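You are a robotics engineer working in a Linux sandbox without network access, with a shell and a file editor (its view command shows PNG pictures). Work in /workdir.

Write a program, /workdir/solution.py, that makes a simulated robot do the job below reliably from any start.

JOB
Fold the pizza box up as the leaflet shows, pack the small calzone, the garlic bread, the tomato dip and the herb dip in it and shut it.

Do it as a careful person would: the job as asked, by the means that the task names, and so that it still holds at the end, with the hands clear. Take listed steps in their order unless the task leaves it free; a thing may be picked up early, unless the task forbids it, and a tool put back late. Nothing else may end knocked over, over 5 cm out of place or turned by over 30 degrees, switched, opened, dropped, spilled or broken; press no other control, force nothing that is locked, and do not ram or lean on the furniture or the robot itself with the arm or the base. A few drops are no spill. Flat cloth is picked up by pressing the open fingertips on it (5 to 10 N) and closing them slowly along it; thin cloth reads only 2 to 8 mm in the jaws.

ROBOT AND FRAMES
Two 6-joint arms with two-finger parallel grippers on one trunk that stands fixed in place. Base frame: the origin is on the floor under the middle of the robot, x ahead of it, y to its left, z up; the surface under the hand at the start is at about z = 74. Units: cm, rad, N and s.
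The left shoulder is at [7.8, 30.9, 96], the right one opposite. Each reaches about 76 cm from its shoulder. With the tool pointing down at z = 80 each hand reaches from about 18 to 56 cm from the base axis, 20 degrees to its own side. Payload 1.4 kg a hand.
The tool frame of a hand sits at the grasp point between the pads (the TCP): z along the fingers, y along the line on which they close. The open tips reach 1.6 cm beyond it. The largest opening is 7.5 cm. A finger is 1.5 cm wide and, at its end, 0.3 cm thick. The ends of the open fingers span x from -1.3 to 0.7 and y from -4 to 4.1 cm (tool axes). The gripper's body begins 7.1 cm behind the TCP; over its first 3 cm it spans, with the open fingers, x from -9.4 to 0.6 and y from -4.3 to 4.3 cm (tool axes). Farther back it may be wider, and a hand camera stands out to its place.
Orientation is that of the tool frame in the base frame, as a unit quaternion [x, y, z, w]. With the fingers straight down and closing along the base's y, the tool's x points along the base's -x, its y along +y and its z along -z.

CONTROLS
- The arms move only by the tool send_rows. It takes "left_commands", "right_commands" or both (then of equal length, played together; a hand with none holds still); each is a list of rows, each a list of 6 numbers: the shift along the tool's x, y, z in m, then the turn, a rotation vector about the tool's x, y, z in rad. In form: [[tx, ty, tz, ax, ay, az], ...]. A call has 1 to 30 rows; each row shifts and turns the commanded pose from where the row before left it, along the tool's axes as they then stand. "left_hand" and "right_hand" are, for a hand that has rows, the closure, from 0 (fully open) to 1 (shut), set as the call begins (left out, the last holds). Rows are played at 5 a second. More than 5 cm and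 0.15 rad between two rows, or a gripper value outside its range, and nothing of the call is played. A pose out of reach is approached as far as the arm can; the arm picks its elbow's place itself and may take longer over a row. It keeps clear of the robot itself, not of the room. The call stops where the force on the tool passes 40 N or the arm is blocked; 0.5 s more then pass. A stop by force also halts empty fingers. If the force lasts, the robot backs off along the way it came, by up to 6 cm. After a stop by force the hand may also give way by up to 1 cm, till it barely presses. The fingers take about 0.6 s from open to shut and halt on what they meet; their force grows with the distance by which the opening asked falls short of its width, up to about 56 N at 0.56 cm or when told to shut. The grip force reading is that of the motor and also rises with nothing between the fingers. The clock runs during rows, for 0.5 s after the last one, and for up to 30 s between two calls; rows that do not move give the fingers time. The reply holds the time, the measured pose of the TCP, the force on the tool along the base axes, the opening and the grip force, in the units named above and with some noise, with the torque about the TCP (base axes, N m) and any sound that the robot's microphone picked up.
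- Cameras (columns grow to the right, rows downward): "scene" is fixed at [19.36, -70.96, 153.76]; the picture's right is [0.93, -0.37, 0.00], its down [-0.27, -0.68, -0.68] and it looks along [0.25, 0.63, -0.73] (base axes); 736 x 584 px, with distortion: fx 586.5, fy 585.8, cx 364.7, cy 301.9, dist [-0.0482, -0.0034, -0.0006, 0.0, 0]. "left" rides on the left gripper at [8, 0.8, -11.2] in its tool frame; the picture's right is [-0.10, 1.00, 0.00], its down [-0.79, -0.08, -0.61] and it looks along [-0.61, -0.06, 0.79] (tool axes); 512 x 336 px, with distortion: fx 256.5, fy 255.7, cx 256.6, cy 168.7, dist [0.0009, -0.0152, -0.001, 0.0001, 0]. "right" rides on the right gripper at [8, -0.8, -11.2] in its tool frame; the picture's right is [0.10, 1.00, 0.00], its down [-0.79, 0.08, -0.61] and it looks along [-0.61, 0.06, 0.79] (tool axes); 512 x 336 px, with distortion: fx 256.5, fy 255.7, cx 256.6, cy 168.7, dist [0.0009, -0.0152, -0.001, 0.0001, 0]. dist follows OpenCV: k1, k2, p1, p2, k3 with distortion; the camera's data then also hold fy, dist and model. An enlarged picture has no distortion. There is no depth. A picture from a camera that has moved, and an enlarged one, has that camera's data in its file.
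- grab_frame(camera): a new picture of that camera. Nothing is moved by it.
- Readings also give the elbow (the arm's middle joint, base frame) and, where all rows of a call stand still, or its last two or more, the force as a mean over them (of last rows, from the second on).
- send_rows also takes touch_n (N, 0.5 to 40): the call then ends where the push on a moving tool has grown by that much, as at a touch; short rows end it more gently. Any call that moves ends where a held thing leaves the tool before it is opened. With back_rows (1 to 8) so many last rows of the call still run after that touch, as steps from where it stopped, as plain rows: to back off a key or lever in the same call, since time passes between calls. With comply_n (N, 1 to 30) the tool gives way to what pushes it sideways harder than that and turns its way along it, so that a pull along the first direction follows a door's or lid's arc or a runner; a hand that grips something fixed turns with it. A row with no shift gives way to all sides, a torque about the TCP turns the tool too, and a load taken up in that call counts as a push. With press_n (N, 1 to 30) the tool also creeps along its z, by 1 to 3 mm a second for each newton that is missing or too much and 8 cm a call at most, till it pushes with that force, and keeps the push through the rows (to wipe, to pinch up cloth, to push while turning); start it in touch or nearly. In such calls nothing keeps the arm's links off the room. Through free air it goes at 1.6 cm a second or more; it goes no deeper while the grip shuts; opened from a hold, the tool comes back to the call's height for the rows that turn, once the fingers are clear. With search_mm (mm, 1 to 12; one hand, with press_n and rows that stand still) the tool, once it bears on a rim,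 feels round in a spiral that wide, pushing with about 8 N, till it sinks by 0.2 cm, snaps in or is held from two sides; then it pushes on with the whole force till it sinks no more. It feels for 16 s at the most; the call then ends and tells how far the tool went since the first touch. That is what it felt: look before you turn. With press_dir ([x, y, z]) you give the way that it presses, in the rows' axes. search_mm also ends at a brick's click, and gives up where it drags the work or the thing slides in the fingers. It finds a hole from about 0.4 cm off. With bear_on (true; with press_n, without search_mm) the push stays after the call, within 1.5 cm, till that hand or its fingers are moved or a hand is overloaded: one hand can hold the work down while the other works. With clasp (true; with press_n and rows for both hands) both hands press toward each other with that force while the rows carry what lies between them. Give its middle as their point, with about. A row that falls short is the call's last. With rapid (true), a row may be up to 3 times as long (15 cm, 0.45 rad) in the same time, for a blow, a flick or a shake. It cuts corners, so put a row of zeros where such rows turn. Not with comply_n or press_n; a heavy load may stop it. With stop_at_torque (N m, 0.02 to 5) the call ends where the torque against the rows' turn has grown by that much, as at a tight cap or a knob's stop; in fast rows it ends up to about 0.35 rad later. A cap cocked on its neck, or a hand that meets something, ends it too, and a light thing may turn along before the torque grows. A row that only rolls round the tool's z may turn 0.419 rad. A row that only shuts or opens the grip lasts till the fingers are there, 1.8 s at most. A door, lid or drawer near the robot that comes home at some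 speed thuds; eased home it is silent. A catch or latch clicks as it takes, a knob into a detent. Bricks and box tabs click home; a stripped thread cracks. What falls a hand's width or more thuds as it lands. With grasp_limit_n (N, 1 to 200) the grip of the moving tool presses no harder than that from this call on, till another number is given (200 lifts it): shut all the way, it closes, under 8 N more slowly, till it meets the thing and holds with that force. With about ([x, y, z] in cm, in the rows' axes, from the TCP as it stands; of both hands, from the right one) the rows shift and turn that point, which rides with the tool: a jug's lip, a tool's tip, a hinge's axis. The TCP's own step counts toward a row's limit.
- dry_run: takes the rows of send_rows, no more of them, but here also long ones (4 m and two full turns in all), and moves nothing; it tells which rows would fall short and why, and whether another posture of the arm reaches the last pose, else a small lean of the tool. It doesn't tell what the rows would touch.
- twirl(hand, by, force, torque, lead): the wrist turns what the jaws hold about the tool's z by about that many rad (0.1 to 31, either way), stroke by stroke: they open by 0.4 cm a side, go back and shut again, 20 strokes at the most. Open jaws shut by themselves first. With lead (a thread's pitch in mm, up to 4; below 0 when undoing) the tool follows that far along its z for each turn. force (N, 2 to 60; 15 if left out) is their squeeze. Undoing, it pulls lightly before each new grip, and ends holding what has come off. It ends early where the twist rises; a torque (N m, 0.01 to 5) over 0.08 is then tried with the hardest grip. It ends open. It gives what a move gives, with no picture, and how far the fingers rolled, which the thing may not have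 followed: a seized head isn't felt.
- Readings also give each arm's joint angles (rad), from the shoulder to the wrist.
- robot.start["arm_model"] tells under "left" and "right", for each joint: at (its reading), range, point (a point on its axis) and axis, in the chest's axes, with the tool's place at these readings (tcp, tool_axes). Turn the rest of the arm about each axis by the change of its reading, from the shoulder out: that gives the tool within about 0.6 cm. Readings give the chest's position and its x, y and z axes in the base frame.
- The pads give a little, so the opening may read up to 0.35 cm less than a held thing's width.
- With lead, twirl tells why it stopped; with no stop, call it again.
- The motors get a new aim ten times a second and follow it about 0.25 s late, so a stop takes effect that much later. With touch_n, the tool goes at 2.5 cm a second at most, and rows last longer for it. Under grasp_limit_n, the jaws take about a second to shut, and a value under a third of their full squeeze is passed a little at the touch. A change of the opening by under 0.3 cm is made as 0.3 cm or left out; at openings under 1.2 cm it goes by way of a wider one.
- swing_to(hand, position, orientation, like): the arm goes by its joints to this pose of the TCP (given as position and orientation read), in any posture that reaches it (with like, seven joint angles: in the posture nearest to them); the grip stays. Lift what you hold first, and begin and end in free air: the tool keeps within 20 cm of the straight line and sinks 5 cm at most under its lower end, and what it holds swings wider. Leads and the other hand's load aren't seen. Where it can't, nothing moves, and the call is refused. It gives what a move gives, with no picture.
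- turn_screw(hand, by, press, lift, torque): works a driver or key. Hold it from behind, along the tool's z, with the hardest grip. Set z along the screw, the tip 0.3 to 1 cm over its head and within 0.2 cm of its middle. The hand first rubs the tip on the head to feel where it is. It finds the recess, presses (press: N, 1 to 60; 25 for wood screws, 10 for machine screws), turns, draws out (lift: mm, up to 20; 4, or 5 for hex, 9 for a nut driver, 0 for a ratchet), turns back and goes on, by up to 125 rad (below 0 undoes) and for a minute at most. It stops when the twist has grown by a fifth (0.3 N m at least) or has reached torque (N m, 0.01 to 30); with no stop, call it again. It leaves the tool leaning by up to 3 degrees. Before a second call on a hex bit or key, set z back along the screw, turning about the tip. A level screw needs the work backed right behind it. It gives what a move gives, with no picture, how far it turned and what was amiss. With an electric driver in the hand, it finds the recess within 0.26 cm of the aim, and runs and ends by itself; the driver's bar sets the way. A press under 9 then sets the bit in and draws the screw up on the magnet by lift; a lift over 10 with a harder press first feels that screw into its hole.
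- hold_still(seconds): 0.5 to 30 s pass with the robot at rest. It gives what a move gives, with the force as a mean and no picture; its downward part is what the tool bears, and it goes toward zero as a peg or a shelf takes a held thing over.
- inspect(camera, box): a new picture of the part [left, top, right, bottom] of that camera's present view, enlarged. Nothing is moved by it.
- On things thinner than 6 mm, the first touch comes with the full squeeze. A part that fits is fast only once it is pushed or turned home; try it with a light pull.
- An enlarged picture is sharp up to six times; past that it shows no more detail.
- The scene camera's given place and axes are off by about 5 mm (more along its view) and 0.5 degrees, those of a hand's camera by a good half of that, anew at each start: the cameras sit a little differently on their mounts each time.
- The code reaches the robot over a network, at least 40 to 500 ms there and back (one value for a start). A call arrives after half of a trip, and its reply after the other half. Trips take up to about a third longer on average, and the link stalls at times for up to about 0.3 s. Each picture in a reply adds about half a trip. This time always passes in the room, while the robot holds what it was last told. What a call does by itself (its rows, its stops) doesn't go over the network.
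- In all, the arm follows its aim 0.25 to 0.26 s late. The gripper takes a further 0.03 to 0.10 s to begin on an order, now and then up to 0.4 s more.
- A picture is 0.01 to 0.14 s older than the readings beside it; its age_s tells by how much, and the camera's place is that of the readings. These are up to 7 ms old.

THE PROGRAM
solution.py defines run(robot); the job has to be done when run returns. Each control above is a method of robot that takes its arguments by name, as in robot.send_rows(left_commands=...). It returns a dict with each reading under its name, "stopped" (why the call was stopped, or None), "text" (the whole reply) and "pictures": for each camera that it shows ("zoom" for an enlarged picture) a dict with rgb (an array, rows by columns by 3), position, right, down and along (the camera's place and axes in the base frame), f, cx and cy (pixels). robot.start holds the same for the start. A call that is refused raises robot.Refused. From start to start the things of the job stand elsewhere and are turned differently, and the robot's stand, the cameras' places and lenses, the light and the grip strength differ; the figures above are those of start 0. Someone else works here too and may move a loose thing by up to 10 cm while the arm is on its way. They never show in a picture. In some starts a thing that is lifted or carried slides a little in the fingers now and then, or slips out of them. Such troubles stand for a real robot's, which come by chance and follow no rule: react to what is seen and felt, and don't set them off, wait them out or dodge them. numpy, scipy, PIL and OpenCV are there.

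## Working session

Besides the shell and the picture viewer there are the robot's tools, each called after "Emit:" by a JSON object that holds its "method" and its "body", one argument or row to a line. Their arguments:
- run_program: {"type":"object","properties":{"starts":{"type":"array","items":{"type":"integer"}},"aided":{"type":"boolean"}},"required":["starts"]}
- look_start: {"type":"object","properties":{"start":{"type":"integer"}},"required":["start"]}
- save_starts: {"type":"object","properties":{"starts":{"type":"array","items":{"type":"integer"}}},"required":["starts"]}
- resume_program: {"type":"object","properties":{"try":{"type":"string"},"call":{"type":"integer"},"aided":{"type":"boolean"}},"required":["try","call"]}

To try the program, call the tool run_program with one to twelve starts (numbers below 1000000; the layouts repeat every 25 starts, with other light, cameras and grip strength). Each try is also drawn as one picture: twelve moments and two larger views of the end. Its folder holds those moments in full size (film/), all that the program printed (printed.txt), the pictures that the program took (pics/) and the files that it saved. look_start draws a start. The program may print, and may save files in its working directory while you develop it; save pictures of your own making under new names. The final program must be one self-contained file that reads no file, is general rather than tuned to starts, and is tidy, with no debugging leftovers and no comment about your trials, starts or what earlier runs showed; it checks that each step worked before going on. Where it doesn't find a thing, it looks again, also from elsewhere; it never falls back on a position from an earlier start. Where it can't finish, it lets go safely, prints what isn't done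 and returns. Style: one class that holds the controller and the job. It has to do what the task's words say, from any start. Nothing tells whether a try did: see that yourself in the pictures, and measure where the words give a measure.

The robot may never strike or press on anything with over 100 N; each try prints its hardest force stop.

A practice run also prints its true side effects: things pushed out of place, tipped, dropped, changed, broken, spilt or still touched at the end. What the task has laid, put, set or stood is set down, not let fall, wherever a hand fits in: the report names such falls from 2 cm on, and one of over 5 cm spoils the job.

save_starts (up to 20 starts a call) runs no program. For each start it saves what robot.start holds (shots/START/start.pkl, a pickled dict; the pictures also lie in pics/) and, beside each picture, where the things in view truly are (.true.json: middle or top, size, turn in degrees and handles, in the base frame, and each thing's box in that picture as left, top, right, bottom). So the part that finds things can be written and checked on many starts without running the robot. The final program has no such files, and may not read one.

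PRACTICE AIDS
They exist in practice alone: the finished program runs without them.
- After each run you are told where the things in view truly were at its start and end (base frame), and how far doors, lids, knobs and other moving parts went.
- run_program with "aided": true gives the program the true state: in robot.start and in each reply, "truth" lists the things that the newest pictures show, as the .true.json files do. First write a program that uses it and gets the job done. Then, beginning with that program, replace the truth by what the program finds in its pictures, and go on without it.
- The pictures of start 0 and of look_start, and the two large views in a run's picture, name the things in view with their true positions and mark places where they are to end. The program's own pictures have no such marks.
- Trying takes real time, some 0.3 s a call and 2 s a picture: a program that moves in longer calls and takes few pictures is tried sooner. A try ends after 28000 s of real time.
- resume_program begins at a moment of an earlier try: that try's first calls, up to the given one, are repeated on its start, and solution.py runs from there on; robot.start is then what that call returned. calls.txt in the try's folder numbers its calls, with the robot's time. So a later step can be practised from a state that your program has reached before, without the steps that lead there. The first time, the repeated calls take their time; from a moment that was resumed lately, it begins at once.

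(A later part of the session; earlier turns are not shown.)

Emit:
{"method": "resume_program", "body": {
  "try": "107_start170",
  "call": 375
}}

```text
start 170: the program ran to its end; ended at 436 s after 3 calls; force stops 1, the hardest at 40 N; side effects: pz box left side is still touched; picture: runs/108_start170/film.png
truly, at the start (base frame, cm): pizza box middle [48.6, -20.6, 74.1], turned 8.0 degrees; small calzone middle [39.4, 33.0, 76.5], turned 18.0 degrees; pizza box inside top [48.6, -20.4, 74.3], turned 8.0 degrees; garlic bread middle [52.0, 36.9, 76.2], turned 18.0 degrees; tomato dip middle [37.7, -55.9, 75.5], turned -65.0 degrees; herb dip middle [31.4, -40.0, 75.5], turned 156.0 degrees; serving board middle [45.1, 34.7, 74.5], turned -72.0 degrees; pizza box left side middle [36.6, -22.3, 74.1], turned to 0.0 degrees (shut 90.0, open 0.0); pizza box left front ear middle [38.4, -34.9, 74.1], turned to -0.0 degrees (shut 90.0, open 0.0); pizza box left back ear middle [34.9, -9.8, 74.1], turned to 0.0 degrees (shut 90.0, open 0.0); pizza box front wall middle [50.3, -33.1, 74.1], turned to -0.0 degrees (shut 90.0, open 0.0); pizza box wall top middle [50.7, -35.9, 74.1], turned to -0.0 degrees (shut 90.0, open 0.0); pizza box inner wall middle [51.1, -38.6, 74.1], turned to 0.0 degrees (shut 90.0, open 0.0); pizza box lid flap middle [43.6, 15.4, 74.1], turned to 0.0 degrees (shut 90.0, open 0.0); pizza box back wall middle [46.9, -8.1, 74.1], turned to -0.0 degrees (shut 90.0, open 0.0); pizza box left lid wing middle [34.1, 2.7, 74.1], turned to 0.0 degrees (shut 90.0, open 0.0)
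truly, at the end (base frame, cm): pizza box middle [39.9, -16.1, 74.2], turned 14.0 degrees; small calzone middle [39.4, 33.0, 76.5], turned 18.0 degrees; pizza box inside top [39.9, -15.9, 74.3], turned 14.0 degrees; garlic bread middle [52.0, 36.9, 76.2], turned 18.0 degrees; tomato dip middle [37.7, -55.9, 75.5], turned -65.0 degrees; herb dip middle [46.7, -50.4, 75.5], turned 155.0 degrees; pizza box left back ear middle [27.4, -6.2, 76.6], turned to 0.7 degrees (shut 90.0, open 0.0); pizza box left side middle [30.4, -18.4, 76.6], turned to 86.9 degrees (shut 90.0, open 0.0); pizza box back wall middle [36.8, -3.8, 74.1], turned to 0.1 degrees (shut 90.0, open 0.0); pizza box left lid wing middle [23.0, 5.6, 74.2], turned to 0.3 degrees (shut 90.0, open 0.0); pizza box left front ear middle [32.8, -30.9, 76.6], turned to -14.0 degrees (shut 90.0, open 0.0); pizza box lid middle [33.9, 7.9, 74.2], turned to -0.0 degrees (shut 90.0, open 0.0); pizza box front wall middle [43.0, -28.2, 74.8], turned to 14.4 degrees (shut 90.0, open 0.0); pizza box right back ear middle [48.0, -1.1, 75.8], turned to 1.1 degrees (shut 90.0, open 0.0); pizza box right side middle [51.1, -13.3, 75.8], turned to 41.3 degrees (shut 90.0, open 0.0); pizza box wall top middle [43.6, -30.8, 75.5], turned to -0.5 degrees (shut 90.0, open 0.0)
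truly, parts that move: pizza box left side turns from 90 (shut) to 0 (open) degrees: 0 at the start, 0 to 86.9 on the way, 86.9 at the end; pizza box left front ear turns from 90 (shut) to 0 (open) degrees: -0 at the start, -30.1 to -0 on the way, -14 at the end; pizza box left back ear turns from 90 (shut) to 0 (open) degrees: 0 at the start, 0 to 0.8 on the way, 0.7 at the end; pizza box front wall turns from 90 (shut) to 0 (open) degrees: -0 at the start, -0 to 83.4 on the way, 14.4 at the end; pizza box wall top turns from 90 (shut) to 0 (open) degrees: -0 at the start, -1.9 to 9.5 on the way, -0.5 at the end; pizza box inner wall turns from 90 (shut) to 0 (open) degrees: 0 at the start, -1.2 to 8.3 on the way, 0.4 at the end; pizza box lid flap turns from 90 (shut) to 0 (open) degrees: 0 at the start, 0 to 0 on the way, 0 at the end; pizza box back wall turns from 90 (shut) to 0 (open) degrees: -0 at the start, -3.9 to 6.6 on the way, 0.1 at the end
stopped in row 1 (left hand): the force on the tool passed its limit at 40 N (the readings are from after the stop); the commanded pose is now the measured one
left_position [28.48, -12.55, 78.29]
left_wrist_force [-1.0, -0.1, 0.7]
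left_mean force [0.05, 0.91, 3.83]
left_grip_width 0.2
left_finger_force 55.6
right_position [28.95, -37.34, 94.77]
right_wrist_force [0.1, 1.7, -0.5]
right_mean force [-0.24, 0.04, -1.27]
right_grip_width 7.48
right_finger_force 0.0
```

Emit:
{"method": "resume_program", "body": {
  "try": "107_start168",
  "call": 649
}}

```text
start 168: the program ran to its end; ended at 994 s after 3 calls; force stops 1, the hardest at 40 N; side effects: pz box is still touched; pz box front is still touched; pz box roll is still touched; pz box inner is still touched; picture: runs/109_start168/film.png
truly, at the start (base frame, cm): pizza box middle [37.8, -19.1, 74.1], turned -7.0 degrees; small calzone middle [34.1, 45.1, 76.5], turned -73.0 degrees; pizza box inside top [37.8, -18.9, 74.3], turned -7.0 degrees; garlic bread middle [37.9, 32.5, 76.2], turned -73.0 degrees; tomato dip middle [29.8, -48.2, 75.5], turned 164.0 degrees; herb dip middle [53.4, -49.8, 75.5], turned -127.0 degrees; pizza box front wall middle [36.2, -31.6, 74.1], turned to -0.0 degrees (shut 90.0, open 0.0); serving board middle [35.8, 39.3, 74.5], turned -163.0 degrees; pizza box wall top middle [35.8, -34.4, 74.1], turned to -0.0 degrees (shut 90.0, open 0.0); pizza box inner wall middle [35.5, -37.1, 74.1], turned to 0.0 degrees (shut 90.0, open 0.0); pizza box left front ear middle [24.2, -30.2, 74.1], turned to -0.0 degrees (shut 90.0, open 0.0); pizza box left side middle [25.8, -17.6, 74.1], turned to 0.0 degrees (shut 90.0, open 0.0); pizza box right front ear middle [48.2, -33.3, 74.1], turned to -0.0 degrees (shut 90.0, open 0.0); pizza box right side middle [49.8, -20.6, 74.1], turned to 0.0 degrees (shut 90.0, open 0.0); pizza box back wall middle [39.4, -6.6, 74.1], turned to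 -0.0 degrees (shut 90.0, open 0.0); pizza box left back ear middle [27.4, -5.1, 74.1], turned to 0.0 degrees (shut 90.0, open 0.0)
truly, at the end (base frame, cm): pizza box middle [42.0, -10.9, 74.1], turned 29.0 degrees; pizza box inside top [41.9, -10.7, 74.3], turned 29.0 degrees; garlic bread middle [37.9, 32.5, 76.2], turned -73.0 degrees; tomato dip middle [29.8, -48.2, 75.5], turned 164.0 degrees; herb dip middle [53.4, -49.8, 75.5], turned -127.0 degrees; pizza box wall top middle [47.4, -20.5, 79.3], turned to 0.1 degrees (shut 90.0, open 0.0); pizza box front wall middle [47.2, -20.1, 76.6], turned to 79.6 degrees (shut 90.0, open 0.0); pizza box inner wall middle [47.7, -21.0, 82.0], turned to -0.2 degrees (shut 90.0, open 0.0); pizza box left front ear middle [40.7, -23.0, 77.0], turned to 87.7 degrees (shut 90.0, open 0.0); pizza box back wall middle [35.8, 0.2, 74.2], turned to 0.0 degrees (shut 90.0, open 0.0); pizza box right front ear middle [53.0, -16.1, 76.9], turned to 87.7 degrees (shut 90.0, open 0.0); pizza box left back ear middle [30.1, -5.0, 76.9], turned to 65.7 degrees (shut 90.0, open 0.0); pizza box right back ear middle [43.1, 2.3, 76.9], turned to 65.9 degrees (shut 90.0, open 0.0); pizza box left side middle [33.3, -15.7, 76.6], turned to 82.6 degrees (shut 90.0, open 0.0); pizza box right side middle [50.7, -6.0, 76.6], turned to 82.9 degrees (shut 90.0, open 0.0); pizza box lid middle [29.9, 10.7, 74.2], turned to -0.0 degrees (shut 90.0, open 0.0)
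truly, parts that move: pizza box front wall turns from 90 (shut) to 0 (open) degrees: -0 at the start, -0 to 83.5 on the way, 79.6 at the end; pizza box wall top turns from 90 (shut) to 0 (open) degrees: -0 at the start, -1.4 to 9.8 on the way, 0.1 at the end; pizza box inner wall turns from 90 (shut) to 0 (open) degrees: 0 at the start, -1.6 to 8.6 on the way, -0.2 at the end; pizza box left front ear turns from 90 (shut) to 0 (open) degrees: -0 at the start, -33.4 to 142.2 on the way, 87.7 at the end; pizza box left side turns from 90 (shut) to 0 (open) degrees: 0 at the start, 0 to 142.6 on the way, 82.6 at the end; pizza box right front ear turns from 90 (shut) to 0 (open) degrees: -0 at the start, -31.8 to 143.3 on the way, 87.7 at the end; pizza box right side turns from 90 (shut) to 0 (open) degrees: 0 at the start, 0 to 145 on the way, 82.9 at the end; pizza box back wall turns from 90 (shut) to 0 (open) degrees: -0 at the start, -1.6 to 6.2 on the way, 0 at the end
stopped in row 1 (right hand): the force on the tool passed its limit at 40 N (the readings are from after the stop); the commanded pose is now the measured one
left_position [39.62, -7.48, 76.28]
left_wrist_force [-1.2, 1.7, 8.1]
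left_mean force [-0.51, 1.95, 25.19]
left_grip_width 7.46
left_finger_force 0.1
right_position [45.62, -20.79, 78.61]
right_wrist_force [1.0, -1.2, -1.6]
right_mean force [-0.07, -2.69, 2.89]
right_grip_width 0.8
right_finger_force 1.1
```

```bash
cd /workdir && cp tmp/final_105.py solution.py && cmp solution.py runs/107_start178/solution.py && echo restored; ls -d runs/108* runs/109*; ls runs/108*/pics runs/109*/pics | tail -20
```

```text
restored
runs/108_start170
runs/109_start168
runs/108_start170/pics:
415_scene.json
415_scene.png
416_left.json
416_left.png
417_right.json
417_right.png

runs/109_start168/pics:
707_scene.json
707_scene.png
708_left.json
708_left.png
709_right.json
709_right.png
```

```bash
cd /workdir && python3 - <<'E'
import cv2, glob, numpy as np
rows=[]
for s in (172,176,178):
    P=sorted((int(p.split('/')[-1].split('_')[0]),p) for p in glob.glob(f'runs/107_start{s}/pics/*.png'))
    z={k for k,p in P if 'zoom' in p}
    lone=[(k,p) for k,p in P if p.endswith('left.png') and k-1 not in z and k+1 not in z and k>950]
    I=[]
    for k,p in lone[:18]:
        im=cv2.resize(cv2.imread(p),(256,168),interpolation=cv2.INTER_AREA); cv2.putText(im,f'{s} {k}',(3,14),0,.45,(0,255,255),1); I.append(im)
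    I+=[0*I[0]]*(-len(I)%6)
    rows+=[np.hstack(I[i:i+6]) for i in range(0,len(I),6)]
cv2.imwrite('tmp/slips_107.png',np.vstack(rows))
E
python3 -m py_compile solution.py && cmp solution.py runs/107_start178/solution.py && echo final-ok; grep -c "^class " solution.py; grep -n -E "open\(|truth|imwrite|pickle" solution.py | head
```

```text
final-ok
1
```

View /workdir/tmp/slips_107.png

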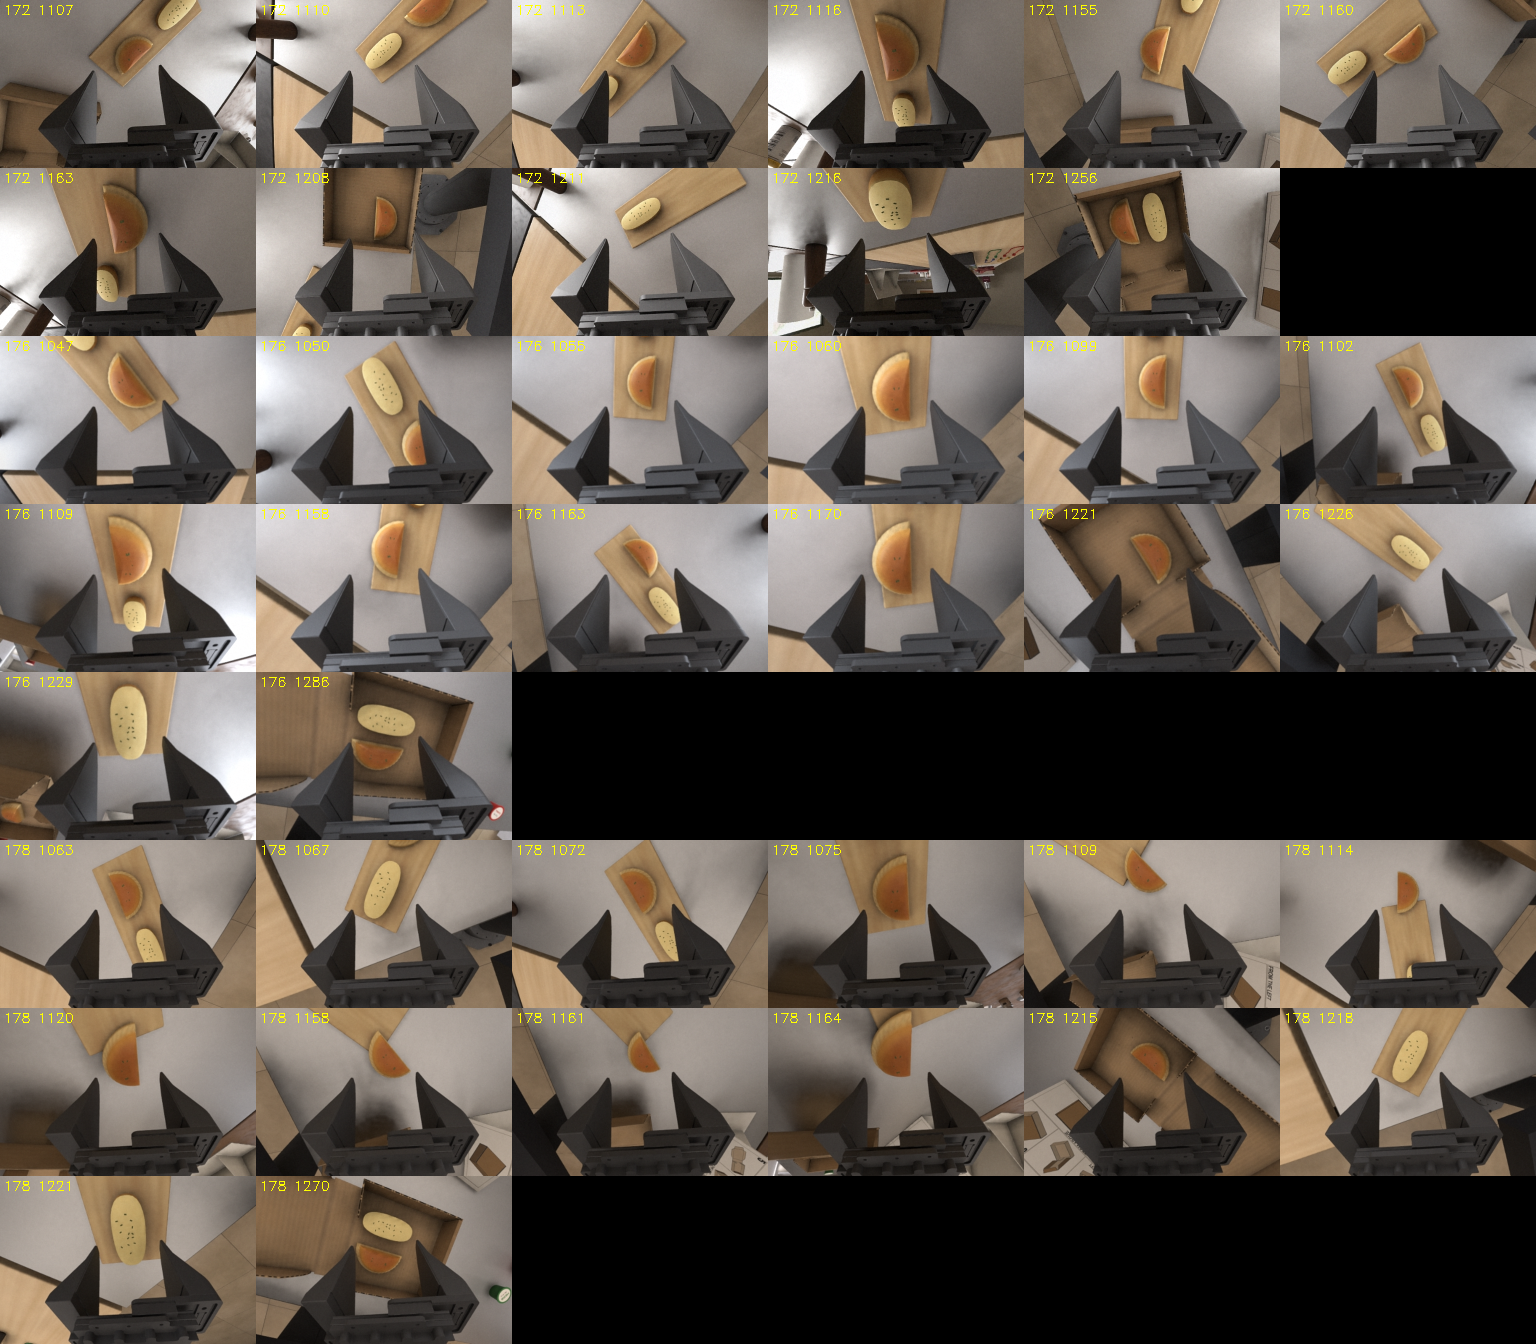

